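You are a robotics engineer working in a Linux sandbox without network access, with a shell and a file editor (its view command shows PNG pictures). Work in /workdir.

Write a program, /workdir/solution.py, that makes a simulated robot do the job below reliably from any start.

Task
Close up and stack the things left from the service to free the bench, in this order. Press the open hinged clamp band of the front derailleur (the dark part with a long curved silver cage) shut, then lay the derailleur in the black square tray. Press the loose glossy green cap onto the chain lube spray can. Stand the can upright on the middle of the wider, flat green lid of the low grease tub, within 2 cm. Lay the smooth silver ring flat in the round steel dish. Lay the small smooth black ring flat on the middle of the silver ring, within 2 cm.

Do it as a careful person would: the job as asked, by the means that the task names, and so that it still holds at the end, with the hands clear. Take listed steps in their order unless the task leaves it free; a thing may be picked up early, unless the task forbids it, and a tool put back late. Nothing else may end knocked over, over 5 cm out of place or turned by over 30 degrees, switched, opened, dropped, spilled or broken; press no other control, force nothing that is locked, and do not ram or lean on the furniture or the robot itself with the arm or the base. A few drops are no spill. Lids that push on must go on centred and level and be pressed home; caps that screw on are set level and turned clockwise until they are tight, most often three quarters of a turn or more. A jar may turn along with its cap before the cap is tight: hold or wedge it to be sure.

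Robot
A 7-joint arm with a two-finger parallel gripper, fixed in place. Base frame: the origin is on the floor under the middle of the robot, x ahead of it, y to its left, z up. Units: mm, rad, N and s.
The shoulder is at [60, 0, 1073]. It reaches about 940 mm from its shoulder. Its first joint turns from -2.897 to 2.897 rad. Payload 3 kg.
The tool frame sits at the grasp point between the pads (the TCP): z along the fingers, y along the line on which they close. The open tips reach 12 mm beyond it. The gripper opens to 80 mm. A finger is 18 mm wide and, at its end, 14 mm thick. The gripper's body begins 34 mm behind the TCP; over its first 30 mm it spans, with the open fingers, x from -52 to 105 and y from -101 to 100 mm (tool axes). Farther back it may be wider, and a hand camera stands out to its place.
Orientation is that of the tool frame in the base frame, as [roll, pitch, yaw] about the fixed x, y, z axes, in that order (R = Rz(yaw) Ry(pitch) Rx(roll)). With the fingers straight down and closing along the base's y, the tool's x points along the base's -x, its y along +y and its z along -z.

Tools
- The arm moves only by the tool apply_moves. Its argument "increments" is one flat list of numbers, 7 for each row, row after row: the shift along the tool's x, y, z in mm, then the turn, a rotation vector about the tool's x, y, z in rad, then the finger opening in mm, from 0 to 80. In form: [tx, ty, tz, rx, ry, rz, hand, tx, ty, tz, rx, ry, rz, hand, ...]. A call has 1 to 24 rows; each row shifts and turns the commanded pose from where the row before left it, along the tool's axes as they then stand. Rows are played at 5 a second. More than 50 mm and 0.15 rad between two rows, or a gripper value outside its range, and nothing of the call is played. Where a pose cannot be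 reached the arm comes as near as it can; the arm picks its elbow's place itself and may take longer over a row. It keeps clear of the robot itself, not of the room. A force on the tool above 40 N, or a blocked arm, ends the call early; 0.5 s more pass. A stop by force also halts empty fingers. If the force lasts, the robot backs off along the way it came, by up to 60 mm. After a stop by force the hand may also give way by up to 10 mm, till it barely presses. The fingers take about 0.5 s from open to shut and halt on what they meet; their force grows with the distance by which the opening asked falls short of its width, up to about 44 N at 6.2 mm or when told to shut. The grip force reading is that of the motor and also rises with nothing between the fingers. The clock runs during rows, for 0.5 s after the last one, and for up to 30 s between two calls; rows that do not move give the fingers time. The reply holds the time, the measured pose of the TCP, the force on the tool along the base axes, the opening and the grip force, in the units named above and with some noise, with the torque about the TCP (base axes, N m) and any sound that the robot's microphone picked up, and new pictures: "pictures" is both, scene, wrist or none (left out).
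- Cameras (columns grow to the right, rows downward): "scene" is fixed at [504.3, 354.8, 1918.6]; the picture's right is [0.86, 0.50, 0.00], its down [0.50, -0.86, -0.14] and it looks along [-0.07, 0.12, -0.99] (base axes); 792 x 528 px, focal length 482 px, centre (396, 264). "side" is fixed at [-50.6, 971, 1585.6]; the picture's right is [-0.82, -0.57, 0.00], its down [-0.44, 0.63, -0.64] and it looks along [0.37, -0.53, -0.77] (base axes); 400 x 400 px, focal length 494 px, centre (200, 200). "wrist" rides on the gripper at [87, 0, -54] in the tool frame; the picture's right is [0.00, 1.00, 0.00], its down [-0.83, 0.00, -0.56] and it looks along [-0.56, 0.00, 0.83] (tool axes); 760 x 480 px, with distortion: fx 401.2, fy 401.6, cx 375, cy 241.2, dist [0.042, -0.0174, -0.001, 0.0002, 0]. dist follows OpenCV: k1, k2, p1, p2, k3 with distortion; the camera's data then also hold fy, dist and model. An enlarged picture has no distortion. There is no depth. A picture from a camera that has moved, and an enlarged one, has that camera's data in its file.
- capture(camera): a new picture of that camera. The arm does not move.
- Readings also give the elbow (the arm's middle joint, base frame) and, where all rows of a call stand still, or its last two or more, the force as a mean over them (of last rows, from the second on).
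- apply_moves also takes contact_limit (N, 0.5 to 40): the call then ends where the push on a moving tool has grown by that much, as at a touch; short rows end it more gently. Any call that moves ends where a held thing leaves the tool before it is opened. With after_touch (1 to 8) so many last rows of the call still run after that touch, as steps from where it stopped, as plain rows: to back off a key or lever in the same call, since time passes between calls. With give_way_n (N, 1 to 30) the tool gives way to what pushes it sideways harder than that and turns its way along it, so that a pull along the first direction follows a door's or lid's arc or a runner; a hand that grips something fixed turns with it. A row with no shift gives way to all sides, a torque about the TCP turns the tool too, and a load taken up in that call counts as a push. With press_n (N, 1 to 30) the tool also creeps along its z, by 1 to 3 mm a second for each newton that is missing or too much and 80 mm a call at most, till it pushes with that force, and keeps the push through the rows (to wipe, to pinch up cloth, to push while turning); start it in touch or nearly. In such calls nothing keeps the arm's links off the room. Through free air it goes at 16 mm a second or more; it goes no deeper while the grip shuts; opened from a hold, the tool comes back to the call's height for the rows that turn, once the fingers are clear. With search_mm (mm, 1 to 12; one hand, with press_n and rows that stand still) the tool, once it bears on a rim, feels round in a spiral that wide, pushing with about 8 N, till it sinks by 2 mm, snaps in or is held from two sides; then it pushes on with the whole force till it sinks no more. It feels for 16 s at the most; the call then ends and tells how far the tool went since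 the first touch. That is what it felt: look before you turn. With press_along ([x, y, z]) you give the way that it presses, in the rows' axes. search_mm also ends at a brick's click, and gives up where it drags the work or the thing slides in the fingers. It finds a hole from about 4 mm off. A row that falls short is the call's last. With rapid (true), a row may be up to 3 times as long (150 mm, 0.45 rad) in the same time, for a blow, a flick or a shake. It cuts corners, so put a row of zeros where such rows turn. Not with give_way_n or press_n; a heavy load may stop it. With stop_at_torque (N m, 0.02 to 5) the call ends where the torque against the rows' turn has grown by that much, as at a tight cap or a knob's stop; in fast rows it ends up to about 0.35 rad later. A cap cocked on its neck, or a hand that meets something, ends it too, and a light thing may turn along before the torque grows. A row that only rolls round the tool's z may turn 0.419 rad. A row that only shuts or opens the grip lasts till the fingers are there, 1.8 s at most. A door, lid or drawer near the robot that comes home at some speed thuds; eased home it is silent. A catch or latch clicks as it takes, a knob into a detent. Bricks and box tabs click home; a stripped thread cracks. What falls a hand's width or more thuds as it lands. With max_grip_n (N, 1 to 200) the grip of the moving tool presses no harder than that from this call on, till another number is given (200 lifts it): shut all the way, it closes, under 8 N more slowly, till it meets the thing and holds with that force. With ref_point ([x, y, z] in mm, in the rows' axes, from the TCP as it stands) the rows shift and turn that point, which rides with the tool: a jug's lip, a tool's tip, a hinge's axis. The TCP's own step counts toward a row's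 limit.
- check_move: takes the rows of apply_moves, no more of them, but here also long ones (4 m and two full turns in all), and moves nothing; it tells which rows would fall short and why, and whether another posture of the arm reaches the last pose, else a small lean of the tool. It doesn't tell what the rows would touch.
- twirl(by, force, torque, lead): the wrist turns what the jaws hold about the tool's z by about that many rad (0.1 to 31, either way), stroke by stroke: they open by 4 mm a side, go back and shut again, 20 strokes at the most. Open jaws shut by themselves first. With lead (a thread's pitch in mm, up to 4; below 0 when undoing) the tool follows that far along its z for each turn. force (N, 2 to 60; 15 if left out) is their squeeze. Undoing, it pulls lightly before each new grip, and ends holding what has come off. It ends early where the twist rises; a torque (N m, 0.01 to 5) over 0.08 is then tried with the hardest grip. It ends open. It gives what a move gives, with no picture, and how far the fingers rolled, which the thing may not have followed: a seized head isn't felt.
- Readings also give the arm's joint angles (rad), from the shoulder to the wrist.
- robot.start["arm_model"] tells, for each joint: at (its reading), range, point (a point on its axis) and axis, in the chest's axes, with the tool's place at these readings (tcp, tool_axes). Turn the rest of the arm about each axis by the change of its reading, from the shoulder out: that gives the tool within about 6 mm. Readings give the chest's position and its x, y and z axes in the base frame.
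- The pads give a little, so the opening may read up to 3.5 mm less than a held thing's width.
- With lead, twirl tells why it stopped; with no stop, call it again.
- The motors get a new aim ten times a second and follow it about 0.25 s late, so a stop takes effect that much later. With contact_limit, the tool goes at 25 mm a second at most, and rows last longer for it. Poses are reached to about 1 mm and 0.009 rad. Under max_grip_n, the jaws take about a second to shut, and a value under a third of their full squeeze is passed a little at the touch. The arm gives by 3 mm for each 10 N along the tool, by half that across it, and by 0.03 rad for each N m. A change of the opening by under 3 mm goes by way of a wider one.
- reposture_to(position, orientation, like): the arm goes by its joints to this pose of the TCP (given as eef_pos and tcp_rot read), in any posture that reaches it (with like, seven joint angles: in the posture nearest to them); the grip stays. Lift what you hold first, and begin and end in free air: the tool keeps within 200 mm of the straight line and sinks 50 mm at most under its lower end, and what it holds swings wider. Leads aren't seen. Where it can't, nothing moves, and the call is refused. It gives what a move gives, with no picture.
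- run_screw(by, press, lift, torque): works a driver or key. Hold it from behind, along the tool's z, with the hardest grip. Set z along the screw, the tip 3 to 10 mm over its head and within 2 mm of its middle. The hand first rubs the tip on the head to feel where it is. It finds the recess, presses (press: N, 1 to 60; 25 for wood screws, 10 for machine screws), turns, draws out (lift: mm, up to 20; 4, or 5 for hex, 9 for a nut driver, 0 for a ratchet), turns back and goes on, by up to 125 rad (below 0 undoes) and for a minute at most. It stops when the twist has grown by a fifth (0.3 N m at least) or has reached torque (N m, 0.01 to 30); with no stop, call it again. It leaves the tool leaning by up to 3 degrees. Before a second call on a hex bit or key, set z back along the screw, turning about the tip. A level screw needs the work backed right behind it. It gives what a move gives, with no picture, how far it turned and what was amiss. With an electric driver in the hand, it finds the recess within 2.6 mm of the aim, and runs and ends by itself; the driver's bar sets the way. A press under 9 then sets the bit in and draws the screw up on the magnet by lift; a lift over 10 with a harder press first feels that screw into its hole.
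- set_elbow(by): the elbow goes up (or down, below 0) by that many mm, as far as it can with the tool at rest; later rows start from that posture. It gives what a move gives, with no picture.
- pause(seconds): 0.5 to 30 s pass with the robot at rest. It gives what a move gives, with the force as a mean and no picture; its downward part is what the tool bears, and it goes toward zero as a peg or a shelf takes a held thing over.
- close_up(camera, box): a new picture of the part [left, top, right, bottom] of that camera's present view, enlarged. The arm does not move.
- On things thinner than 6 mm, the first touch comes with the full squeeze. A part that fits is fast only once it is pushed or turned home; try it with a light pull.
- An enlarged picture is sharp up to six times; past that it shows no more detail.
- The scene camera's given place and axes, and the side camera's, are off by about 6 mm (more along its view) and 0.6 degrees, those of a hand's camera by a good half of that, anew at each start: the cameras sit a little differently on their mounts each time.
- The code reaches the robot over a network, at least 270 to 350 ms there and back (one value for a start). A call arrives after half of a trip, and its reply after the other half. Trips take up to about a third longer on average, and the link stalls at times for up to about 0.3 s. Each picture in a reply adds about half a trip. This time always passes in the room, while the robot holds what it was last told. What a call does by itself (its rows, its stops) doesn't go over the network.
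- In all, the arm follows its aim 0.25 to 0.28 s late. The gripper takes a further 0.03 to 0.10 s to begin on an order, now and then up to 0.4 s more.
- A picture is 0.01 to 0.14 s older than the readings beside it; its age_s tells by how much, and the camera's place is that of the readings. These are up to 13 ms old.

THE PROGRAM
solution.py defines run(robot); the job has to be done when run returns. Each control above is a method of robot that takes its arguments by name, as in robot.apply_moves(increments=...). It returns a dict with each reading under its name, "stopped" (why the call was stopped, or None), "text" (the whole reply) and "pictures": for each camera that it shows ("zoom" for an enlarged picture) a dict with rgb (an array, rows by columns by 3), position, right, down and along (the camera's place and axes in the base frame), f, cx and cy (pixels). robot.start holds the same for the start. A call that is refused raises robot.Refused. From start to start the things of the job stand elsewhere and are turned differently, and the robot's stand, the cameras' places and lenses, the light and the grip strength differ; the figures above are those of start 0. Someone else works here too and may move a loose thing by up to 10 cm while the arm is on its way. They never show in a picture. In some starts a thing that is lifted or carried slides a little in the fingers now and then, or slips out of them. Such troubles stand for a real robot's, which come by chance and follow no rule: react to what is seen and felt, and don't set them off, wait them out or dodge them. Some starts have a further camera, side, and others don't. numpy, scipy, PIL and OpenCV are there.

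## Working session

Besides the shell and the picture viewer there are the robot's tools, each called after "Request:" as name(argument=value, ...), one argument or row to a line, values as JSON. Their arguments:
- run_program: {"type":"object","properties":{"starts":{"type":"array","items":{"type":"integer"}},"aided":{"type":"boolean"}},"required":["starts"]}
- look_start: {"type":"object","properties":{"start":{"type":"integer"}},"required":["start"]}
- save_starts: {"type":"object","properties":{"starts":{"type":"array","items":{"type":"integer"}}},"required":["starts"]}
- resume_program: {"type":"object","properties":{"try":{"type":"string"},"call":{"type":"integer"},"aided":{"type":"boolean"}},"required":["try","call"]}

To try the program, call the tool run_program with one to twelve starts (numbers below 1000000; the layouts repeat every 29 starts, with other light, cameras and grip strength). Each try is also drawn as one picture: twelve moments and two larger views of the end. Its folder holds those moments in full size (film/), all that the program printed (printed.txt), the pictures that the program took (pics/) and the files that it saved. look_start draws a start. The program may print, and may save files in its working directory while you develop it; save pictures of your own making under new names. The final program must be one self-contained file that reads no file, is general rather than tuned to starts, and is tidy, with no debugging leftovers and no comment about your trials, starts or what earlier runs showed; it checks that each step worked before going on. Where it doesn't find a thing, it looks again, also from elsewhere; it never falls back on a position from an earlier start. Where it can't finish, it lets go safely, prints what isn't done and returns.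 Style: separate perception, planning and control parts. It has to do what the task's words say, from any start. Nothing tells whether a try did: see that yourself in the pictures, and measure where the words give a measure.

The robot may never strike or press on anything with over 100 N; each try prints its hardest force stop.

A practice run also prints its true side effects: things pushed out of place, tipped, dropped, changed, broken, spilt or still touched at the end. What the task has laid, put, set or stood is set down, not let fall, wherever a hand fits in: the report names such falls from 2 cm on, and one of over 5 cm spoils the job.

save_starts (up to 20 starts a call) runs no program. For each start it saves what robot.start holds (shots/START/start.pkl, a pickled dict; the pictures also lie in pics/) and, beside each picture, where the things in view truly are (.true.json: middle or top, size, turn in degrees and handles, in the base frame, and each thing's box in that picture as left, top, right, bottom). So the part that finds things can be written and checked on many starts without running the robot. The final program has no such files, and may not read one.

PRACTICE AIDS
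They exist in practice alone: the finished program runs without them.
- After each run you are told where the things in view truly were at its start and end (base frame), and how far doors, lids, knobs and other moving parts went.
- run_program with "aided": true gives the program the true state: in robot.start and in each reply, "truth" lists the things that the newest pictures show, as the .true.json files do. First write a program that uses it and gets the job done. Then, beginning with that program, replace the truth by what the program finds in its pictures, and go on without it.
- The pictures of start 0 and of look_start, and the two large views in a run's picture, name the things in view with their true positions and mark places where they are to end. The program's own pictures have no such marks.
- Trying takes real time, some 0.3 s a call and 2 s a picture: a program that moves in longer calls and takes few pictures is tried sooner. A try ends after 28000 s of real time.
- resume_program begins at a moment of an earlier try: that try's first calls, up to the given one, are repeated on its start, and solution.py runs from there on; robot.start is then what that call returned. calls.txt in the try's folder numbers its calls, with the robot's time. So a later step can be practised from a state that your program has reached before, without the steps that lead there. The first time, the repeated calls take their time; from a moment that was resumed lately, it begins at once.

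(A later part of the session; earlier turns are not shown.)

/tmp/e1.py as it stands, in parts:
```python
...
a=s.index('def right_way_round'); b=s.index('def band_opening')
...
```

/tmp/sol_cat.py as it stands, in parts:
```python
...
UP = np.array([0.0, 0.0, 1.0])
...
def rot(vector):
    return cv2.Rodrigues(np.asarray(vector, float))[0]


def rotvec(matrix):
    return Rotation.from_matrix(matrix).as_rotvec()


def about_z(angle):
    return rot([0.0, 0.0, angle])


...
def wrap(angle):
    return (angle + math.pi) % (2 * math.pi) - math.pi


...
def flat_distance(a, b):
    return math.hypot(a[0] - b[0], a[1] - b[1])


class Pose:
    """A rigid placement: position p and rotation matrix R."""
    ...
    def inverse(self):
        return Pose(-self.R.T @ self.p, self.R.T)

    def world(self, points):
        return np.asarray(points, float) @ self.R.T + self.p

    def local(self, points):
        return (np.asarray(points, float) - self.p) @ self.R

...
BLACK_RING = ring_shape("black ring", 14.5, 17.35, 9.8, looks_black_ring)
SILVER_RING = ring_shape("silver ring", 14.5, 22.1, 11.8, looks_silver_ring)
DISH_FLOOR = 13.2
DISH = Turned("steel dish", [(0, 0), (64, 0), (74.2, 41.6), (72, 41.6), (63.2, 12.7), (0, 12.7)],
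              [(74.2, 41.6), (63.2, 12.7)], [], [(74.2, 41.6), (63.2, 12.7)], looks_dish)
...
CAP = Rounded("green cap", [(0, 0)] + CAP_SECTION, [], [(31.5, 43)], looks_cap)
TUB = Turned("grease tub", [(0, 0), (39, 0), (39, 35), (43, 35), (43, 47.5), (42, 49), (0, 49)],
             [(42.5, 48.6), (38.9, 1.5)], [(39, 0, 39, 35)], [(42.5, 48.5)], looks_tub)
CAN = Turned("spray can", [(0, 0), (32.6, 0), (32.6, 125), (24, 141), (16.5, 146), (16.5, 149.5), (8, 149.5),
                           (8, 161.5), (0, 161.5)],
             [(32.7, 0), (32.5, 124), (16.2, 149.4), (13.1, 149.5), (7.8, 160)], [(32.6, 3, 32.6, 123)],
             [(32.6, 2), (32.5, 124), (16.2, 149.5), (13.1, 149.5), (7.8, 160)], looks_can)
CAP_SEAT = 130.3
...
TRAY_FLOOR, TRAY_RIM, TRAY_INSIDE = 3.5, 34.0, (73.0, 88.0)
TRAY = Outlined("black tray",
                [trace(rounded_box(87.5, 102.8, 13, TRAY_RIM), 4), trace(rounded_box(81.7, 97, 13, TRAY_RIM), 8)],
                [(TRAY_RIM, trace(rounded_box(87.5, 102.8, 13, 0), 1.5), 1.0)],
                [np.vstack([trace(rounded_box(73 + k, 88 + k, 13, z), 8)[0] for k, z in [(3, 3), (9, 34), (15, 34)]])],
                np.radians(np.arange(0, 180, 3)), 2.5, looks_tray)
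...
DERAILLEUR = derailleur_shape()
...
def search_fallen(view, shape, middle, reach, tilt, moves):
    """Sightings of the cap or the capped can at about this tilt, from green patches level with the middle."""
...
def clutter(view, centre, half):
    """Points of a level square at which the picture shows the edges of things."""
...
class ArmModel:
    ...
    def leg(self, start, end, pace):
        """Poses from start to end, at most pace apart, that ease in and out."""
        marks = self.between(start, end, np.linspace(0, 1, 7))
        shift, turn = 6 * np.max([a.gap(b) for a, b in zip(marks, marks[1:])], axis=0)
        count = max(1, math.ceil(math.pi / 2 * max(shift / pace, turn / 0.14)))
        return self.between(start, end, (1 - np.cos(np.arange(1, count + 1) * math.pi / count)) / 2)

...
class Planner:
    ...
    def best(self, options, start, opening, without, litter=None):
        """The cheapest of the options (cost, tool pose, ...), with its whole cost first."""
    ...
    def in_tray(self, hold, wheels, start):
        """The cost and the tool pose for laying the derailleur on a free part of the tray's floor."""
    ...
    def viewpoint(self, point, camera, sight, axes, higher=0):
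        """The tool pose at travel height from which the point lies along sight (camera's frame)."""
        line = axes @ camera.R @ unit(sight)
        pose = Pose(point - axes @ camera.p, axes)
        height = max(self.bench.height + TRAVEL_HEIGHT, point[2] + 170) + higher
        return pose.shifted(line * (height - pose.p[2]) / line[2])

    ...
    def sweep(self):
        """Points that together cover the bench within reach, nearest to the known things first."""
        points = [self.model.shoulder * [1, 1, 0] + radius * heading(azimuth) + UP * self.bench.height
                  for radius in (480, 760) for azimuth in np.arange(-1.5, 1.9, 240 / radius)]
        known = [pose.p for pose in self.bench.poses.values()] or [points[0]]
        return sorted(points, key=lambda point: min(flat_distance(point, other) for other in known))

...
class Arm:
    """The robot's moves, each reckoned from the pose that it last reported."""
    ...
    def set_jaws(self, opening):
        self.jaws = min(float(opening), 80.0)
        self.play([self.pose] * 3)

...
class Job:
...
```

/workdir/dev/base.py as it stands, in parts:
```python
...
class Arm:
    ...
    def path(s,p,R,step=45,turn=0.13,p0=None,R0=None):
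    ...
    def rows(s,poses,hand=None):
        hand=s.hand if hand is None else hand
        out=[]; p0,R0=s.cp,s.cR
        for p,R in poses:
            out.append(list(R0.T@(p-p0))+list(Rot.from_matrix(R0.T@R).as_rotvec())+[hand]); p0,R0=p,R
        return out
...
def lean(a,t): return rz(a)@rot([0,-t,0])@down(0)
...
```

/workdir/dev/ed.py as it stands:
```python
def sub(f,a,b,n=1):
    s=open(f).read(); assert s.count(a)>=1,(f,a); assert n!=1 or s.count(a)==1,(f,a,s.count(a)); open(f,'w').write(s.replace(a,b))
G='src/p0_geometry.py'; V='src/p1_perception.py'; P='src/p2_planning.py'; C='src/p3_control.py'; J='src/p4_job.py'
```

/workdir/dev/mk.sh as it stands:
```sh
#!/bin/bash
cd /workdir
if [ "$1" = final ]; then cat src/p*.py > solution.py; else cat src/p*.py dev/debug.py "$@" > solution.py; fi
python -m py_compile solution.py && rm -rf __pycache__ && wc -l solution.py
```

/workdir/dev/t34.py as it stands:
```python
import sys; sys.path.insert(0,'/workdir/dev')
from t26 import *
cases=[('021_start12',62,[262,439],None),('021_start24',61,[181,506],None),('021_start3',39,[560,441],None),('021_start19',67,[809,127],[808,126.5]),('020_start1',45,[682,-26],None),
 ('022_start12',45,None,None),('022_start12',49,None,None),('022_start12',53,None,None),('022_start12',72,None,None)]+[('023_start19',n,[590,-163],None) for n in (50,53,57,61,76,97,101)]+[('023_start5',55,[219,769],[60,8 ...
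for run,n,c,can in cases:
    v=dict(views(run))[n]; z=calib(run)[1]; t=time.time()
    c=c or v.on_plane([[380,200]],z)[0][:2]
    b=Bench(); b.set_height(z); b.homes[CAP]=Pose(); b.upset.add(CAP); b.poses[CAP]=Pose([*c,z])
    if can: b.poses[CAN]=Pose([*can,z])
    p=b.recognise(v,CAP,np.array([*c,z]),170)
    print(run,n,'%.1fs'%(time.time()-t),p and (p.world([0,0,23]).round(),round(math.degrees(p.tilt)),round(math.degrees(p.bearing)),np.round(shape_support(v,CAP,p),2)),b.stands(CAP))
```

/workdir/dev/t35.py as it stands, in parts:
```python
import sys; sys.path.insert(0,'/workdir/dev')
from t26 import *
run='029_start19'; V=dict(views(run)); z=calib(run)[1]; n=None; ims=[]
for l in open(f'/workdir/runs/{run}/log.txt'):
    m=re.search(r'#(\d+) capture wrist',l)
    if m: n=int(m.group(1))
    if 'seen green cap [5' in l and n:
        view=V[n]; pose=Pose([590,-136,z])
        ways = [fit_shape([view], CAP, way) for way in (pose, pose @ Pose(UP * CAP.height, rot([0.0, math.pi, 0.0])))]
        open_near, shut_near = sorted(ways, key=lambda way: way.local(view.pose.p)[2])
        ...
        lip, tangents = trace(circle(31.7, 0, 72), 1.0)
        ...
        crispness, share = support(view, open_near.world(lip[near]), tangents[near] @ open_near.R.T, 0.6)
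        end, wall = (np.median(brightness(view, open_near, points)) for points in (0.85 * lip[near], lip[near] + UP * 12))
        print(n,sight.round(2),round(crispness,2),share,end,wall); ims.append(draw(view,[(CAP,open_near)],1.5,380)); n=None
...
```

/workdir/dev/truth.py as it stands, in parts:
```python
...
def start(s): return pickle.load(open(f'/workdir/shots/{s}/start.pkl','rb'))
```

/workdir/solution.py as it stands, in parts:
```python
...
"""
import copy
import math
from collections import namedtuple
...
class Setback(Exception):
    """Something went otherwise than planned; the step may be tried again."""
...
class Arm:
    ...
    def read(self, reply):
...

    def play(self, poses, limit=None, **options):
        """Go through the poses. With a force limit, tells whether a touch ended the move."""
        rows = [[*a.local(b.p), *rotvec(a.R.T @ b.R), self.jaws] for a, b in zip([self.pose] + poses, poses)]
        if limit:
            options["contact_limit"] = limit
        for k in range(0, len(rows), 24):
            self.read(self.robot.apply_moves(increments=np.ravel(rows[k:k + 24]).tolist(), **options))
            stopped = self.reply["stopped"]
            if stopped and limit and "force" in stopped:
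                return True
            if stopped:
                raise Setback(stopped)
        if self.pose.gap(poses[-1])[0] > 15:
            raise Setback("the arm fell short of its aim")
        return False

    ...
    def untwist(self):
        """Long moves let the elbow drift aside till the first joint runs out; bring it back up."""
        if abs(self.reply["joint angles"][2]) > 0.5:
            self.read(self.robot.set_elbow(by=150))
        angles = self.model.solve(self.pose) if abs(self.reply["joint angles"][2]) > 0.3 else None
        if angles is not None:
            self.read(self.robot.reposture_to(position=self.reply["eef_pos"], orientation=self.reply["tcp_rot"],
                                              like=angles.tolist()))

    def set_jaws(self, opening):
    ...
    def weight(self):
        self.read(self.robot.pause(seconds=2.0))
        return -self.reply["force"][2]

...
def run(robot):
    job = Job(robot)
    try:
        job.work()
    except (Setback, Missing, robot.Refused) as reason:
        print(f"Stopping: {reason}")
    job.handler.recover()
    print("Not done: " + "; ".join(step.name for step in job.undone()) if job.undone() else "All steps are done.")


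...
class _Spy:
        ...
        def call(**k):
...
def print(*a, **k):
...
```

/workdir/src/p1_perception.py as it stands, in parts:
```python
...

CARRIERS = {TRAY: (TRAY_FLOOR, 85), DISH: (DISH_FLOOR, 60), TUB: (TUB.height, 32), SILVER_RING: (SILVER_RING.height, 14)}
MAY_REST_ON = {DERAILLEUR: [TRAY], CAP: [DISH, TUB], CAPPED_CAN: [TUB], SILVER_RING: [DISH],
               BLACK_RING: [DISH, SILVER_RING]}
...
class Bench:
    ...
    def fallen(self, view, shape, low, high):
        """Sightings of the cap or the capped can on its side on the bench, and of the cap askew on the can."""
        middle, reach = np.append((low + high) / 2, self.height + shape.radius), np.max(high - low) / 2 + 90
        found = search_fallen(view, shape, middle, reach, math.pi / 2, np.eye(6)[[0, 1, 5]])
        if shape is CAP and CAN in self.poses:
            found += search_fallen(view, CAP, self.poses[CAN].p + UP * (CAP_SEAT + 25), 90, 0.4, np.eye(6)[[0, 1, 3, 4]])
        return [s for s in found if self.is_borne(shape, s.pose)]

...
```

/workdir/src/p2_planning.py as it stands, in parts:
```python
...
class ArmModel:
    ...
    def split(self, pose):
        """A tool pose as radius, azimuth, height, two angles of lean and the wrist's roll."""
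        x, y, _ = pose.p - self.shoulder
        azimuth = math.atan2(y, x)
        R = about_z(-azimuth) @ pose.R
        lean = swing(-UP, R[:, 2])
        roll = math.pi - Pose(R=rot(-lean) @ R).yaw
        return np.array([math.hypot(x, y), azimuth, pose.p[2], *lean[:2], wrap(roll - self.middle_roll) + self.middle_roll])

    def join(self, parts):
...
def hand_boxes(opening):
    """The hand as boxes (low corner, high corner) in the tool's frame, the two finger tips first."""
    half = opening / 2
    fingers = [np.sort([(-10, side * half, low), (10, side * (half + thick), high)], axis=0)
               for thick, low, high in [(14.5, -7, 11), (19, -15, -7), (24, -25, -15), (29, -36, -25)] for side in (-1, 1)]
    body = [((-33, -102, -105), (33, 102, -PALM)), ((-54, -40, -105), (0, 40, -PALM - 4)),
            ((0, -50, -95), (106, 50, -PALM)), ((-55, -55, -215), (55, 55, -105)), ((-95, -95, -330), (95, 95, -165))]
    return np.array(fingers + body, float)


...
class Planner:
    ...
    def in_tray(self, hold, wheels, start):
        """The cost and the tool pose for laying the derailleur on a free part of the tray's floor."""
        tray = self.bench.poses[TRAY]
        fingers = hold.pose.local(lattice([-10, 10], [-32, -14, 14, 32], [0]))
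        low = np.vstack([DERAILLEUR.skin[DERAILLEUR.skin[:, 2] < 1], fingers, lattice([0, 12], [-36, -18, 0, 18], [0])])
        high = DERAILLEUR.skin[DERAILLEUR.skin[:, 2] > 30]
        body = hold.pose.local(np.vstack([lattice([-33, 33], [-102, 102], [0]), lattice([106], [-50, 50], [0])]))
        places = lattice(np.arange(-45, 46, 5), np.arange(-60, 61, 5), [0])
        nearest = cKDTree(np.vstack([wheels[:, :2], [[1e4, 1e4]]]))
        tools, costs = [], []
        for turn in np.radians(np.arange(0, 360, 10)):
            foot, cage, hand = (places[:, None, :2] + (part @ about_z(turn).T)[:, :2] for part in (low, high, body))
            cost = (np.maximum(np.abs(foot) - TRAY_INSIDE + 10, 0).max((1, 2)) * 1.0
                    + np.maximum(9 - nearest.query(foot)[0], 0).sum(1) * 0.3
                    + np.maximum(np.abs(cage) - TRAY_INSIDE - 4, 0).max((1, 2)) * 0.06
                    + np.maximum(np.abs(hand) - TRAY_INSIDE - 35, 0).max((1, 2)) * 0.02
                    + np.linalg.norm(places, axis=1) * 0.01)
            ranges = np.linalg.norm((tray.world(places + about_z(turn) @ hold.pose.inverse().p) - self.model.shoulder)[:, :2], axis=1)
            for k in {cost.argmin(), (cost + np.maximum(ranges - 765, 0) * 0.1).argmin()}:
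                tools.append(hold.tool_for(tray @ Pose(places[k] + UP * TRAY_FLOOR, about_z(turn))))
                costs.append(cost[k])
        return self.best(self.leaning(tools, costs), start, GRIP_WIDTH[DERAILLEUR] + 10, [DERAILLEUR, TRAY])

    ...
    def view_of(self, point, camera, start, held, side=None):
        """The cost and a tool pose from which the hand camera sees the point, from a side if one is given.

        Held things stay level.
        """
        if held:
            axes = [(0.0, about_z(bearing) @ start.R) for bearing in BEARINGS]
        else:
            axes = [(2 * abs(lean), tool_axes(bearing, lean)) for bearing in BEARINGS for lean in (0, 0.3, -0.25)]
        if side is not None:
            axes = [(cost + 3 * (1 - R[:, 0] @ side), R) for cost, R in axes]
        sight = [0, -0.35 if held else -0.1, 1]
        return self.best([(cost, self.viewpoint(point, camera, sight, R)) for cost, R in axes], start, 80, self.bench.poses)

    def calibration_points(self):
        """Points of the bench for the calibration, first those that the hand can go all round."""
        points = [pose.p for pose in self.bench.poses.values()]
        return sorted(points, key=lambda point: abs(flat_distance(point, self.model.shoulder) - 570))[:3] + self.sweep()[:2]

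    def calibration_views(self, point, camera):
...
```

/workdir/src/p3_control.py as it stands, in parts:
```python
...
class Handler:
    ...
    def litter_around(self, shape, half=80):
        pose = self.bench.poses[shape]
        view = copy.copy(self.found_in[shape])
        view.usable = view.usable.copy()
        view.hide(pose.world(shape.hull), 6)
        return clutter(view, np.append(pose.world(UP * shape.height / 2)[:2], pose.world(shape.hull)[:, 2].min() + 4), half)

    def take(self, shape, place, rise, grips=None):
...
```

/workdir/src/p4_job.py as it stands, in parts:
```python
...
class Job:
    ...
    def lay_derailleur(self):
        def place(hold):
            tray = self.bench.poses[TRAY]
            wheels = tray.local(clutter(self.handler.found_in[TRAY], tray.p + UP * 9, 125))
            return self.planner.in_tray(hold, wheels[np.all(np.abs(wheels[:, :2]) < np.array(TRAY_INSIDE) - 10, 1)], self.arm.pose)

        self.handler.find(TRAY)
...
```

View /workdir/view/m1.png

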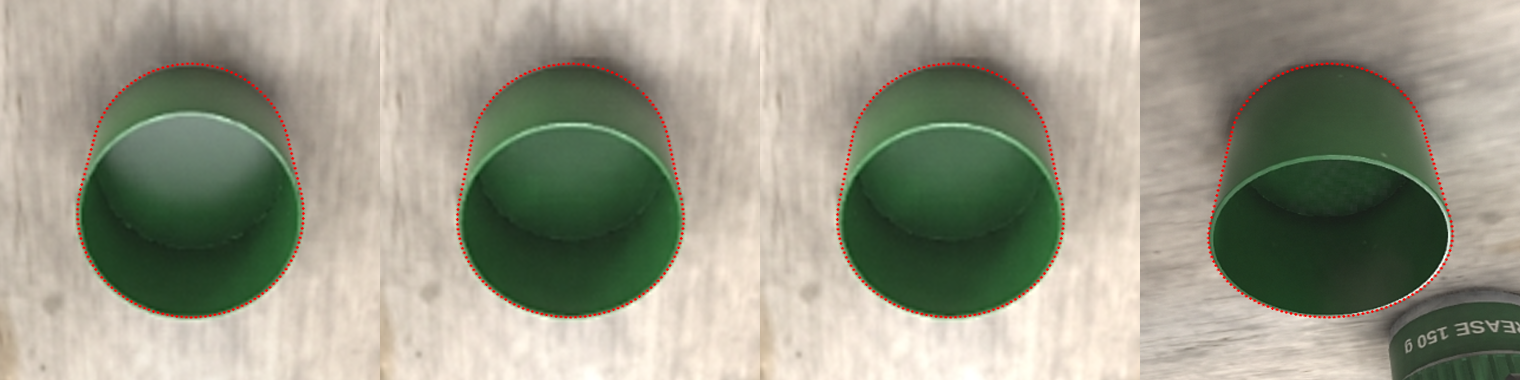

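```bash
cd /workdir && sed -i 's/for points in (0.85 \* lip\[near\], lip\[near\] + UP \* 12))/for points in (-0.8 * lip[near], lip[near] + UP * 12))/' src/p1_perception.py dev/t35.py && python dev/t35.py && python dev/t34.py | cut -c1-100
```

```text
75 [ 0.29 -0.28 -0.92] 0.99 1.0 48.0 97.0
83 [ 0.33 -0.34 -0.88] 0.99 1.0 52.333333333333336 96.66666666666667
85 [ 0.33 -0.34 -0.88] 0.99 1.0 54.0 100.33333333333333
88 [ 0.36  0.57 -0.74] 1.0 1.0 43.666666666666664 74.66666666666667
021_start12 62 1.8s (array([238., 393., 793.]), 90, 45, array([0.97, 1.  ])) False
021_start24 61 2.7s (array([189., 433., 793.]), 90, -84, array([0.78, 1.  ])) False
021_start3 39 1.9s (array([626., 538., 784.]), 180, 0, array([0.98, 1.  ])) False
021_start19 67 2.5s (array([825., 140., 913.]), 30, 40, array([0.99, 1.  ])) False
020_start1 45 2.4s (array([683., -26., 783.]), 0, 0, array([0.99, 1.  ])) True
022_start12 45 3.4s (array([120., 495., 793.]), 90, 109, array([0.99, 1.  ])) False
022_start12 49 2.6s (array([119., 493., 793.]), 90, 109, array([0.94, 1.  ])) False
022_start12 53 2.0s (array([121., 493., 793.]), 90, 108, array([0.95, 1.  ])) False
022_start12 72 2.4s (array([267., 387., 784.]), 0, 0, array([0.97, 1.  ])) True
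023_start19 50 1.8s (array([ 590., -163.,  792.]), 90, -135, array([0.97, 1.  ])) False
023_start19 53 2.0s (array([ 590., -163.,  792.]), 90, -135, array([0.98, 1.  ])) False
023_start19 57 3.8s (array([ 589., -164.,  792.]), 90, -135, array([0.82, 1.  ])) False
023_start19 61 2.3s (array([ 590., -163.,  792.]), 90, -135, array([0.97, 1.  ])) False
023_start19 76 2.6s (array([ 590., -163.,  792.]), 90, -135, array([0.97, 1.  ])) False
023_start19 97 2.2s (array([ 590., -163.,  792.]), 90, -136, array([0.99, 1.  ])) False
023_start19 101 2.8s (array([ 590., -163.,  792.]), 90, -135, array([0.99, 1.  ])) False
023_start5 55 1.4s None True
023_start5 63 1.4s None True
```

```bash
cd /workdir && cat > /tmp/e6.py <<'EOF'
import sys; sys.path.insert(0,'/workdir/dev')
from ed import *
sub(C,'''        for k in range(0, len(rows), 24):
            self.read(self.robot.apply_moves(increments=np.ravel(rows[k:k + 24]).tolist(), **options))
''','''        for k in range(0, len(rows), 24):
            self.call(self.robot.apply_moves, increments=np.ravel(rows[k:k + 24]).tolist(), **options)
''')
sub(C,'''    def play(self, poses, limit=None, **options):''','''    def call(self, control, **arguments):
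        try:
            self.read(control(**arguments))
        except self.robot.Refused as refusal:
            raise Setback(f"the robot refused a move: {refusal}") from refusal

    def play(self, poses, limit=None, **options):''')
sub(C,"self.read(self.robot.set_elbow(by=150))","self.call(self.robot.set_elbow, by=150)")
sub(C,'''            self.read(self.robot.reposture_to(position=self.reply["eef_pos"], orientation=self.reply["tcp_rot"],
                                              like=angles.tolist()))
''','''            with contextlib.suppress(self.robot.Refused):
                self.read(self.robot.reposture_to(position=self.reply["eef_pos"], orientation=self.reply["tcp_rot"],
                                                  like=angles.tolist()))
''')
sub(C,"self.read(self.robot.pause(seconds=2.0))","self.call(self.robot.pause, seconds=2.0)")
sub(G,"import copy\n","import contextlib\nimport copy\n")
sub(J,'''    except (Setback, Missing, robot.Refused) as reason:
        print(f"Stopping: {reason}")
''','''    except Exception as reason:  # Whatever ends the work, the hand must still be freed.
        print(f"Stopping: {reason}")
''')
EOF
python /tmp/e6.py; dev/mk.sh final; python -m pyflakes solution.py 2>&1 | head; awk 'length>120{print FILENAME":"FNR": "length}' src/*.py; python - <<'EOF'
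import re,collections
s=open('/workdir/solution.py').read()
names=set(re.findall(r'^\s*def (\w+)',s,re.M))|set(re.findall(r'^([A-Z_]{3,})\b',s,re.M))|set(re.findall(r'self\.(\w+)',s))|set(re.findall(r'\b([A-Z][A-Z_]{2,})\b',s))
print([n for n in names if len(re.findall(r'\b'+n+r'\b',s))<2])
EOF
```

```text
1795 solution.py
python3.13: No module named pyflakes
src/p1_perception.py:631: 121
src/p1_perception.py:690: 121
src/p2_planning.py:67: 124
src/p2_planning.py:108: 123
src/p2_planning.py:244: 134
src/p2_planning.py:319: 124
src/p2_planning.py:324: 124
src/p3_control.py:256: 124
src/p4_job.py:46: 131
['TM_CCOEFF_NORMED', 'INTER_LINEAR', '__matmul__', 'run']
```

```bash
cd /workdir && cat > /tmp/e7.py <<'EOF'
import sys; sys.path.insert(0,'/workdir/dev')
from ed import *
sub(V,'''CARRIERS = {TRAY: (TRAY_FLOOR, 85), DISH: (DISH_FLOOR, 60), TUB: (TUB.height, 32), SILVER_RING: (SILVER_RING.height, 14)}
''','''# For each thing that may carry another: the height and the radius of the face on which it does.
CARRIERS = {TRAY: (TRAY_FLOOR, 85), DISH: (DISH_FLOOR, 60), TUB: (TUB.height, 32),
            SILVER_RING: (SILVER_RING.height, 14)}
''')
sub(V,'''            found += search_fallen(view, CAP, self.poses[CAN].p + UP * (CAP_SEAT + 25), 90, 0.4, np.eye(6)[[0, 1, 3, 4]])
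''','''            top = self.poses[CAN].p + UP * (CAP_SEAT + 25)
            found += search_fallen(view, CAP, top, 90, 0.4, np.eye(6)[[0, 1, 3, 4]])
''')
sub(P,'''        roll = math.pi - Pose(R=rot(-lean) @ R).yaw
        return np.array([math.hypot(x, y), azimuth, pose.p[2], *lean[:2], wrap(roll - self.middle_roll) + self.middle_roll])
''','''        roll = wrap(math.pi - Pose(R=rot(-lean) @ R).yaw - self.middle_roll) + self.middle_roll
        return np.array([math.hypot(x, y), azimuth, pose.p[2], *lean[:2], roll])
''')
sub(P,'''    fingers = [np.sort([(-10, side * half, low), (10, side * (half + thick), high)], axis=0)
               for thick, low, high in [(14.5, -7, 11), (19, -15, -7), (24, -25, -15), (29, -36, -25)] for side in (-1, 1)]
''','''    slices = [(14.5, -7, 11), (19, -15, -7), (24, -25, -15), (29, -36, -25)]
    fingers = [np.sort([(-10, side * half, low), (10, side * (half + thick), high)], axis=0)
               for thick, low, high in slices for side in (-1, 1)]
''')
sub(P,'''            ranges = np.linalg.norm((tray.world(places + about_z(turn) @ hold.pose.inverse().p) - self.model.shoulder)[:, :2], axis=1)
''','''            grips = tray.world(places + about_z(turn) @ hold.pose.inverse().p)
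            ranges = np.linalg.norm((grips - self.model.shoulder)[:, :2], axis=1)
''')
sub(P,'''        return self.best([(cost, self.viewpoint(point, camera, sight, R)) for cost, R in axes], start, 80, self.bench.poses)
''','''        options = [(cost, self.viewpoint(point, camera, sight, R)) for cost, R in axes]
        return self.best(options, start, 80, self.bench.poses)
''')
sub(P,'''        return sorted(points, key=lambda point: abs(flat_distance(point, self.model.shoulder) - 570))[:3] + self.sweep()[:2]
''','''        points.sort(key=lambda point: abs(flat_distance(point, self.model.shoulder) - 570))
        return points[:3] + self.sweep()[:2]
''')
sub(C,'''        return clutter(view, np.append(pose.world(UP * shape.height / 2)[:2], pose.world(shape.hull)[:, 2].min() + 4), half)
''','''        middle, lowest = pose.world(UP * shape.height / 2), pose.world(shape.hull)[:, 2].min()
        return clutter(view, np.append(middle[:2], lowest + 4), half)
''')
sub(J,'''            return self.planner.in_tray(hold, wheels[np.all(np.abs(wheels[:, :2]) < np.array(TRAY_INSIDE) - 10, 1)], self.arm.pose)
''','''            inside = np.all(np.abs(wheels[:, :2]) < np.array(TRAY_INSIDE) - 10, axis=1)
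            return self.planner.in_tray(hold, wheels[inside], self.arm.pose)
''')
EOF
python /tmp/e7.py; cat > dev/x_slip.py <<'EOF'

# ---- development: let the load go in mid carry, once for each listed thing
import random
_WHICH = [DERAILLEUR, SILVER_RING, BLACK_RING]
_move = Arm.move
def _move2(arm, goal, pace):
    h = _JOB[0].handler
    if not h.hold or h.hold.shape not in _WHICH or flat_distance(arm.pose.p, goal.p) < 40: return _move(arm, goal, pace)
    _WHICH.remove(h.hold.shape); rnd = random.Random(int(h.robot.start["eef_pos"][0] * 10) + len(_WHICH))
    way = arm.model.leg(arm.pose, goal, pace); k = rnd.randrange(0, max(1, len(way) - 2)); way = way[:k + 3]
    if len(way) > 24: arm.play(way[:-12]); k -= len(way) - 12; way = way[-12:]
    rows = [[*a.local(b.p), *rotvec(a.R.T @ b.R), 0 if i < k else 80] for i, (a, b) in enumerate(zip([arm.pose] + way, way))]
    arm.read(h.robot.apply_moves(increments=np.ravel(rows).tolist())); arm.set_jaws(0)
    raise Setback("deliberate slip at height %.0f" % (arm.pose.p[2] - h.bench.height))
Arm.move = _move2
_init = Job.__init__
def _init2(job, robot):
    _init(job, robot); job.steps = job.steps[:2] + job.steps[4:]
Job.__init__ = _init2
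EOF
dev/mk.sh dev/x_slip.py
```

```text
1897 solution.py
```

Request:
run_program(
  starts=[8,14],
  aided=true,
)

```text
start 8: the program ran to its end; ended at 111 s after 41 calls; force stops 0; side effects: none; picture: runs/030_start8/film.png
truly, at the start (base frame, mm): derailleur clamp band middle [650.0, 343.0, 798.0], turned to 100.0 degrees (shut 0.0, open 100.0); front derailleur middle [643.0, 299.0, 778.0], turned -151.0 degrees; gear tray top [835.0, 213.0, 763.0], turned -145.0 degrees; chain lube can middle [101.0, 786.0, 841.0], turned 116.0 degrees; grease tub lid middle [272.0, 640.0, 802.0], turned -45.0 degrees; headset cup middle [437.0, 269.0, 766.0], turned 65.0 degrees; parts dish top [436.0, 460.0, 774.0], turned -146.0 degrees; headset spacer middle [347.0, 357.0, 765.0], turned 33.0 degrees; lid middle [191.0, 530.0, 783.0], turned -45.0 degrees; steel parts dish middle [436.0, 460.0, 781.0], turned -146.0 degrees; grease tub middle [272.0, 640.0, 782.0], turned -45.0 degrees; left pedal middle [495.0, 608.0, 772.0], turned -33.0 degrees; left pedal spindle middle [542.0, 578.0, 772.0], turned to -0.0 degrees (shut 0.0, open 360.0)
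truly, at the end (base frame, mm): derailleur clamp band middle [650.0, 343.0, 798.0], turned to 100.0 degrees (shut 0.0, open 100.0); front derailleur middle [643.0, 299.0, 778.0], turned -151.0 degrees; gear tray top [835.0, 213.0, 763.0], turned -145.0 degrees; chain lube can middle [101.0, 786.0, 841.0], turned 116.0 degrees; grease tub lid middle [272.0, 640.0, 802.0], turned -45.0 degrees; headset cup middle [437.0, 269.0, 766.0], turned 65.0 degrees; parts dish top [436.0, 460.0, 774.0], turned -146.0 degrees; headset spacer middle [347.0, 357.0, 765.0], turned 33.0 degrees; derailleur cage middle [606.0, 296.0, 802.0], slid to -0.0 (shut 0.0, open 12.0); derailleur cable arm middle [655.0, 212.0, 798.0], turned to -0.0 degrees (shut 0.0, open 25.0); 16-tooth sprocket middle [665.0, 438.0, 761.0], turned -45.0 degrees; jockey wheel middle [778.0, 246.0, 767.0], turned -25.0 degrees; steel parts dish middle [436.0, 460.0, 781.0], turned -146.0 degrees; worn brake pad middle [579.0, 518.0, 765.0], turned -55.0 degrees; jockey wheel middle [832.0, 291.0, 767.0], turned -45.0 degrees; gear tray middle [835.0, 213.0, 777.0], turned -145.0 degrees
truly, parts that move: derailleur clamp band turns from 0 (shut) to 100 (open) degrees: 100 at the start, 100 to 100 on the way, 100 at the end; left pedal spindle turns from 0 (shut) to 360 (open) degrees: -0 at the start, -0 to -0 on the way, -0 at the end; derailleur cage slides from 0 (shut) to 12 (open) mm: -0 at the start, -0 to -0 on the way, -0 at the end; right pedal spindle turns from 0 (shut) to 360 (open) degrees: -0 at the start, -0 to -0 on the way, -0 at the end; derailleur cable arm turns from 0 (shut) to 25 (open) degrees: -0 at the start, -0 to -0 on the way, -0 at the end
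press the clamp band shut: the arm has no clear way to the derailleur
press the clamp band shut: the arm has no clear way to the derailleur
press the clamp band shut: the arm has no clear way to the derailleur
press the clamp band shut: the arm has no clear way to the derailleur
press the clamp band shut: the arm has no clear way to the derailleur
press the clamp band shut: the arm has no clear way to the derailleur
Not done: press the clamp band shut; lay the derailleur in the tray; lay the silver ring in the dish; lay the black ring on the silver ring

start 14: the program ran to its end; ended at 588 s after 226 calls; force stops 0; side effects: headset spacer was dropped, not set down; picture: runs/030_start14/film.png
truly, at the start (base frame, mm): derailleur clamp band middle [722.0, -79.0, 798.0], turned to 100.0 degrees (shut 0.0, open 100.0); front derailleur middle [683.0, -57.0, 778.0], turned 98.0 degrees; gear tray top [753.0, -237.0, 763.0], turned 89.0 degrees; chain lube can middle [527.0, 605.0, 841.0], turned -121.0 degrees; grease tub lid middle [695.0, 460.0, 802.0], turned -90.0 degrees; headset cup middle [533.0, -44.0, 766.0], turned -131.0 degrees; parts dish top [634.0, 269.0, 774.0], turned 107.0 degrees; headset spacer middle [592.0, 114.0, 765.0], turned 63.0 degrees; steel parts dish middle [634.0, 269.0, 781.0], turned 107.0 degrees; lid middle [560.0, 440.0, 783.0], turned -90.0 degrees; derailleur cable arm middle [598.0, -37.0, 798.0], turned to -0.0 degrees (shut 0.0, open 25.0); grease tub middle [695.0, 460.0, 782.0], turned -90.0 degrees; derailleur cage middle [693.0, -22.0, 802.0], slid to -0.0 (shut 0.0, open 12.0)
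truly, at the end (base frame, mm): derailleur clamp band middle [727.0, -270.0, 795.0], turned to 13.6 degrees (shut 0.0, open 100.0); front derailleur middle [699.0, -273.0, 782.0], turned -179.0 degrees; gear tray top [753.0, -243.0, 763.0], turned 91.0 degrees; chain lube can middle [527.0, 605.0, 841.0], turned -121.0 degrees; grease tub lid middle [695.0, 460.0, 802.0], turned -90.0 degrees; headset cup middle [637.0, 268.0, 780.0], turned -103.0 degrees; parts dish top [636.0, 267.0, 774.0], turned 106.0 degrees; headset spacer middle [629.0, 226.0, 779.0], turned 73.0 degrees; steel parts dish middle [636.0, 267.0, 781.0], turned 106.0 degrees; worn brake pad middle [826.0, 157.0, 765.0], turned -100.0 degrees; left pedal spindle middle [842.0, 225.0, 772.0], turned to -0.0 degrees (shut 0.0, open 360.0); left pedal middle [830.0, 280.0, 772.0], turned -78.0 degrees; lid middle [560.0, 440.0, 783.0], turned -90.0 degrees; grease tub middle [695.0, 460.0, 782.0], turned -90.0 degrees; new brake pad middle [885.0, 156.0, 765.0], turned -91.0 degrees; 16-tooth sprocket middle [830.0, 40.0, 761.0], turned -90.0 degrees
truly, parts that move: derailleur clamp band turns from 0 (shut) to 100 (open) degrees: 100 at the start, -0 to 100 on the way, 13.6 at the end; derailleur cable arm turns from 0 (shut) to 25 (open) degrees: -0 at the start, -0 to -0 on the way, -0 at the end; derailleur cage slides from 0 (shut) to 12 (open) mm: -0 at the start, -0 to -0 on the way, -0 at the end; left pedal spindle turns from 0 (shut) to 360 (open) degrees: -0 at the start, -0 to -0 on the way, -0 at the end; kickstand foot slides from 0 (shut) to 40 (open) mm: 0 at the start, 0 to 0 on the way, 0 at the end; kickstand lock collar turns from 0 (shut) to 180 (open) degrees: -0 at the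 start, -0 to -0 on the way, -0 at the end; right pedal spindle turns from 0 (shut) to 360 (open) degrees: -0 at the start, -0 to -0 on the way, -0 at the end
lay the derailleur in the tray: deliberate slip at height 89
lay the derailleur in the tray: stopped in row 1: the held thing left the tool; the commanded pose is now the measured one
press the clamp band shut: it no longer holds
lay the derailleur in the tray: stopped in row 11: the held thing left the tool; the commanded pose is now the measured one
lay the silver ring in the dish: deliberate slip at height 102
lay the black ring on the silver ring: deliberate slip at height 94
lay the black ring on the silver ring: the fingers met something on their way to the black ring
lay the black ring on the silver ring: the arm cannot both take and place the black ring
lay the black ring on the silver ring: the arm cannot both take and place the black ring
lay the black ring on the silver ring: the arm cannot both take and place the black ring
lay the black ring on the silver ring: the arm cannot both take and place the black ring
Not done: lay the black ring on the silver ring
```

```bash
cd /workdir && grep -vE "^ *[0-9]+ #" runs/030_start8/log.txt | cut -c1-150 | head -32; echo; sed -n '/deliberate slip at height 89/,$p' runs/030_start14/log.txt | grep -E "seen|PRINT|band|STOP|TRUTH" | sed -E 's/ q \[[^]]*\]//; s/ +/ /g' | cut -c1-150 | head -70
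```

```text
    2    camera [87.80 -0.86 -52.80] [-0.46811 -0.46846 1.52006]
    7    leads derailleur [636 304]1.48 [252 178]1.17 [906 -3]1.16
   11    leads black tray [827 221]1.91 [809 217]1.50 [814 239]1.40
   12    leads spray can [648 441]1.46 [86 784]1.45 [700 508]1.40
   13    leads green cap
   15    leads green cap
   16    leads grease tub [259 639]1.87 [268 635]1.64
   17    leads silver ring [429 270]1.91 [251 883]1.63 [656 450]1.45
   17    leads steel dish [427 462]1.84
   18    leads black ring [18 826]1.42 [338 354]1.31
   41    calibrate ('[1.7 2.1 -3.9]', '[0.0003 -0.0076 -0.0077]', '760.55')
   41    plan 0.01 [580.88 0.48 1025.55 0.00 0.00 -0.04]
   47    seen derailleur [644.1 299.5 760.6] yaw -151 tilt 0 match 0.87 share 1.00 err [1.1 0.5]
   47    plan inf
   47 PRINT press the clamp band shut: the arm has no clear way to the derailleur
   54    seen derailleur [644.1 299.5 760.6] yaw -151 tilt 0 match 0.87 share 1.00 err [1.1 0.5]
   54    plan inf
   54 PRINT press the clamp band shut: the arm has no clear way to the derailleur
   60    seen derailleur [644.0 299.5 760.6] yaw -151 tilt 0 match 0.87 share 1.00 err [1.0 0.5]
   60    plan inf
   60 PRINT press the clamp band shut: the arm has no clear way to the derailleur
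   66    seen derailleur [644.0 299.5 760.6] yaw -151 tilt 0 match 0.87 share 1.00 err [1.0 0.5]
   66    plan inf
   66 PRINT press the clamp band shut: the arm has no clear way to the derailleur
   72    seen derailleur [644.1 299.5 760.6] yaw -151 tilt 0 match 0.87 share 1.00 err [1.1 0.5]
   72    plan inf
   72 PRINT press the clamp band shut: the arm has no clear way to the derailleur
   79    seen derailleur [644.1 299.5 760.6] yaw -151 tilt 0 match 0.87 share 1.00 err [1.1 0.5]
   79    plan inf
   79 PRINT press the clamp band shut: the arm has no clear way to the derailleur
   82 PRINT Not done: press the clamp band shut; lay the derailleur in the tray; lay the silver ring in the dish; lay the black ring on the silver rin
   82 end

 95 PRINT lay the derailleur in the tray: deliberate slip at height 89
 103 seen derailleur [682.8 -121.1 760.2] yaw 154 tilt 0 match 0.70 share 1.00 err [-0.2 -0.1]
 103 band 0
 107 seen black tray [752.8 -241.5 760.2] yaw 91 tilt 0 match 0.87 share 1.00 err [0.8 -0.5]
 113 seen derailleur [683.8 -121.0 760.2] yaw 153 tilt 0 match 0.88 share 1.00 err [0.8 0.0]
 120 seen derailleur [683.3 -121.8 760.2] yaw 153 tilt 0 match 0.85 share 0.92 err [0.3 -0.8]
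 130 band truth 20.9
 131 #75 apply 1 t196 [747.8 -232.4 848.6] F [-0.2 -0.1 -0.2] op 0.0 STOP stopped in row 1: the held thing left the tool; the commanded pose is now th
 131 PRINT lay the derailleur in the tray: stopped in row 1: the held thing left the tool; the commanded pose is now the measured one
 137 seen derailleur [735.2 -252.7 763.7] yaw 155 tilt 0 match 0.91 share 1.00 err [1.2 0.3]
 137 band 20
 137 PRINT press the clamp band shut: it no longer holds
 139 seen derailleur [735.2 -252.6 763.7] yaw 155 tilt 0 match 0.91 share 1.00 err [1.2 0.4]
 145 seen derailleur [734.2 -252.4 763.7] yaw 154 tilt 0 match 0.92 share 0.84 err [0.2 0.6]
 149 band truth 4.4
 152 band truth -0.0
 158 seen derailleur [735.8 -251.7 763.7] yaw 156 tilt 0 match 0.92 share 1.00 err [0.8 -0.7]
 158 band 0
 161 seen black tray [753.3 -242.5 760.2] yaw 91 tilt 0 match 0.90 share 1.00 err [0.3 -0.5]
 163 seen derailleur [736.0 -251.4 763.7] yaw 156 tilt 0 match 0.90 share 1.00 err [1.0 -0.4]
 171 seen derailleur [734.9 -250.9 763.7] yaw 156 tilt 0 match 0.89 share 0.92 err [-0.1 0.1]
 181 #107 apply 11 t280 [764.8 -219.7 849.5] F [-0.8 0.2 0.0] op 0.0 STOP stopped in row 11: the held thing left the tool; the commanded pose is now t
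 181 band truth 13.3
 181 PRINT lay the derailleur in the tray: stopped in row 11: the held thing left the tool; the commanded pose is now the measured one
 189 seen derailleur [753.7 -220.5 763.7] yaw 109 tilt 0 match 0.84 share 1.00 err [0.7 0.5]
 189 band 10
 190 seen black tray [753.4 -242.7 760.2] yaw 91 tilt 0 match 0.84 share 1.00 err [0.4 -0.7]
 192 seen derailleur [753.8 -220.5 763.7] yaw 109 tilt 0 match 0.84 share 1.00 err [0.8 0.5]
 200 seen derailleur [753.6 -222.3 766.7] yaw 107 tilt 3 match 0.92 share 0.92 err [0.6 -1.3]
 215 seen black tray [754.5 -242.5 760.2] yaw 91 tilt 0 match 0.84 share 0.49 err [1.5 -0.5]
 230 seen derailleur [700.3 -272.8 763.7] yaw -179 tilt 0 match 0.91 share 1.00 err [1.3 0.2]
 235 seen steel dish [634.0 269.8 760.2] yaw 0 tilt 0 match 0.97 share 1.00 err [-0.0 0.8]
 238 seen silver ring [533.2 -43.3 760.2] yaw 0 tilt 0 match 0.91 share 1.00 err [0.2 0.7]
 244 seen silver ring [532.6 -44.2 760.2] yaw 0 tilt 0 match 0.81 share 1.00 err [-0.4 -0.2]
 250 PRINT lay the silver ring in the dish: deliberate slip at height 102
 259 seen derailleur [700.3 -272.6 763.7] yaw -179 tilt 0 match 0.86 share 1.00 err [1.3 0.4]
 263 seen steel dish [633.7 269.4 760.2] yaw 0 tilt 0 match 0.97 share 1.00 err [-0.3 0.4]
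 267 seen silver ring [535.3 -40.7 760.2] yaw 0 tilt 0 match 0.86 share 1.00 err [0.3 1.3]
 273 seen silver ring [534.3 -41.8 760.2] yaw 0 tilt 0 match 0.81 share 1.00 err [-0.7 0.2]
 283 seen steel dish [634.0 269.0 760.2] yaw 0 tilt 0 match 0.98 share 0.78 err [0.0 0.0]
 291 seen silver ring [634.7 269.2 773.4] yaw 0 tilt 0 match 0.95 share 1.00 err [-1.3 0.2]
 291 seen silver ring [634.7 269.2 773.4] yaw 0 tilt 0 match 0.95 share 1.00 err [-1.3 0.2]
 292 seen black ring [591.5 114.0 760.2] yaw 0 tilt 0 match 0.93 share 1.00 err [-0.5 -0.0]
 299 seen black ring [591.7 114.2 760.2] yaw 0 tilt 0 match 0.96 share 1.00 err [-0.3 0.2]
 305 PRINT lay the black ring on the silver ring: deliberate slip at height 94
 310 NOT seen silver ring
 316 seen silver ring [636.0 269.9 773.4] yaw 0 tilt 0 match 0.84 share 1.00 err [-0.0 0.9]
 318 seen silver ring [636.0 269.9 773.4] yaw 0 tilt 0 match 0.84 share 1.00 err [-0.0 0.9]
 320 seen black ring [628.0 227.8 773.4] yaw 0 tilt 0 match 0.92 share 1.00 err [-0.0 0.8]
 329 seen black ring [627.9 228.3 773.4] yaw 0 tilt 0 match 0.92 share 1.00 err [-0.1 1.3]
 332 PRINT lay the black ring on the silver ring: the fingers met something on their way to the black ring
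 339 seen silver ring [636.7 268.5 773.4] yaw 0 tilt 0 match 0.67 share 1.00 err [-0.3 0.5]
 342 seen silver ring [637.1 268.3 773.4] yaw 0 tilt 0 match 0.67 share 1.00 err [0.1 0.3]
 344 seen black ring [628.5 226.6 773.4] yaw 0 tilt 0 match 0.95 share 1.00 err [-0.5 0.6]
 345 PRINT lay the black ring on the silver ring: the arm cannot both take and place the black ring
 353 NOT seen silver ring
 358 seen silver ring [638.3 268.8 773.4] yaw 0 tilt 0 match 0.81 share 1.00 err [1.3 0.8]
 362 seen silver ring [638.3 268.8 773.4] yaw 0 tilt 0 match 0.81 share 1.00 err [1.3 0.8]
 365 seen black ring [629.6 227.1 773.4] yaw 0 tilt 0 match 0.93 share 1.00 err [0.6 1.1]
 365 PRINT lay the black ring on the silver ring: the arm cannot both take and place the black ring
 373 seen silver ring [637.5 268.2 773.4] yaw 0 tilt 0 match 0.82 share 1.00 err [0.5 0.2]
 376 seen silver ring [637.5 268.2 773.4] yaw 0 tilt 0 match 0.81 share 1.00 err [0.5 0.2]
 378 seen black ring [628.8 226.6 773.4] yaw 0 tilt 0 match 0.93 share 1.00 err [-0.2 0.6]
 379 PRINT lay the black ring on the silver ring: the arm cannot both take and place the black ring
 386 seen silver ring [637.5 268.2 773.4] yaw 0 tilt 0 match 0.79 share 1.00 err [0.5 0.2]
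 389 seen silver ring [637.5 268.2 773.4] yaw 0 tilt 0 match 0.79 share 1.00 err [0.5 0.2]
 392 seen black ring [628.8 226.6 773.4] yaw 0 tilt 0 match 0.93 share 1.00 err [-0.2 0.6]
 393 PRINT lay the black ring on the silver ring: the arm cannot both take and place the black ring
 400 seen silver ring [637.5 268.2 773.4] yaw 0 tilt 0 match 0.80 share 1.00 err [0.5 0.2]
 401 PRINT Not done: lay the black ring on the silver ring
```

```bash
cd /workdir && sed -E 's/ q \[[^]]*\]//; s/ +/ /g' runs/030_start14/log.txt | grep -E " #(5[3-9]|6[9]|7[0-5]|10[3-7]|11[6-9]|12[0-6]) " | cut -c1-175; grep -c "left the tool" runs/01*_start*/log.txt | grep -v ":0"; ls -d runs/01*_start* | wc -l
```

```text
 98 #53 apply 15 t150 [784.8 -180.9 1024.6] F [0.4 -0.5 -1.2] op 0.1 
 98 #54 repos 0 t151 [784.9 -180.6 1024.8] F [0.7 -0.2 -0.2] op 0.1 
 99 #55 apply 1 t152 [785.2 -181.5 1024.7] F [0.0 -0.9 -0.3] op 0.1 
 100 #56 capture wrist eef [785.2 -181.5 1024.7]
 104 #57 apply 1 t157 [785.2 -181.3 1025.7] F [0.4 -0.1 -0.2] op 0.1 
 105 #58 apply 15 t160 [734.1 -307.7 1025.2] F [0.1 0.4 0.4] op 0.1 
 105 #59 apply 1 t161 [733.8 -308.9 1024.4] F [0.3 -0.2 0.2] op 0.1 
 122 #69 apply 1 7.0 t183 [713.0 -121.3 812.5] F [-0.1 0.2 -0.3] op 26.0 
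 123 #70 apply 10 6.0 t186 [712.5 -120.6 784.0] F [0.2 -0.6 0.6] op 26.0 
 124 #71 apply 3 t188 [712.5 -120.6 784.1] F [0.0 -0.2 -0.6] op 15.7 
 126 #72 apply 6 t190 [712.4 -122.0 798.5] F [-0.1 -0.8 -2.0] op 15.7 | HELD true-tool [14 27 5] true-belief [-1 1 0] tilt 0/0
 128 #73 apply 4 t192 [712.9 -121.6 849.6] F [0.9 -0.3 -1.5] op 15.7 | HELD true-tool [14 27 6] true-belief [-1 0 -0] tilt 0/0
 130 #74 apply 8 t195 [748.0 -232.1 849.5] F [-0.6 -0.3 -0.1] op 0.0 | HELD true-tool [24 5 65] true-belief [16 -16 -60] tilt 3/0
 131 #75 apply 1 t196 [747.8 -232.4 848.6] F [-0.2 -0.1 -0.2] op 0.0 STOP stopped in row 1: the held thing left the tool; the commanded pose is now the measured one | HELD tru
 174 #103 apply 10 6.0 t271 [764.0 -248.2 787.0] F [0.7 0.3 0.0] op 26.2 
 175 #104 apply 3 t273 [764.1 -248.1 787.5] F [0.5 0.3 1.6] op 16.1 
 176 #105 apply 6 t275 [764.7 -248.2 802.1] F [-0.4 0.0 -0.7] op 16.1 | HELD true-tool [15 28 5] true-belief [-2 -0 0] tilt 0/0
 179 #106 apply 3 t277 [764.7 -248.7 848.2] F [-0.2 -0.3 -1.5] op 16.1 | HELD true-tool [16 27 5] true-belief [-1 -1 0] tilt 0/0
 181 #107 apply 11 t280 [764.8 -219.7 849.5] F [-0.8 0.2 0.0] op 0.0 STOP stopped in row 11: the held thing left the tool; the commanded pose is now the measured one | HELD tr
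 198 #116 capture wrist eef [777.2 -240.1 878.6]
 202 #117 apply 14 7.0 t312 [772.9 -243.9 819.4] F [0.3 -0.3 -0.5] op 25.9 
 203 #118 apply 10 6.0 t315 [774.1 -242.1 792.1] F [-0.2 -0.6 0.1] op 25.9 
 204 #119 apply 3 t316 [774.1 -242.1 791.8] F [0.8 0.9 0.5] op 16.0 
 206 #120 apply 6 t319 [773.9 -241.7 805.2] F [-0.9 -0.4 -1.8] op 16.0 | HELD true-tool [15 27 7] true-belief [-0 1 -1] tilt 2/3
 209 #121 apply 4 t321 [773.2 -242.6 862.5] F [0.7 0.2 -1.8] op 16.0 | HELD true-tool [14 27 7] true-belief [0 1 -1] tilt 2/3
 212 #122 apply 15 t325 [725.9 -257.7 862.4] F [0.8 -0.6 -1.8] op 16.0 | HELD true-tool [15 27 7] true-belief [-1 0 -2] tilt 1/0
 213 #123 apply 1 t326 [724.3 -258.4 847.9] F [0.4 -0.2 -0.2] op 16.0 | HELD true-tool [15 28 7] true-belief [-1 -0 -1] tilt 0/0
 214 #124 capture wrist eef [724.3 -258.4 847.9]
 216 #125 apply 1 t328 [725.3 -257.7 847.3] F [0.0 -0.3 -1.6] op 16.0 | HELD true-tool [15 27 7] true-belief [-1 -0 -2] tilt 0/0
 218 #126 apply 7 7.0 t330 [727.2 -258.1 820.0] F [-0.2 0.1 -2.8] op 16.0 | HELD true-tool [15 27 7] true-belief [-1 0 -1] tilt 0/0
runs/011_start3/log.txt:1
runs/012_start7/log.txt:4
runs/016_start9/log.txt:4
runs/019_start21/log.txt:2
runs/019_start27/log.txt:2
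runs/019_start28/log.txt:2
45
```

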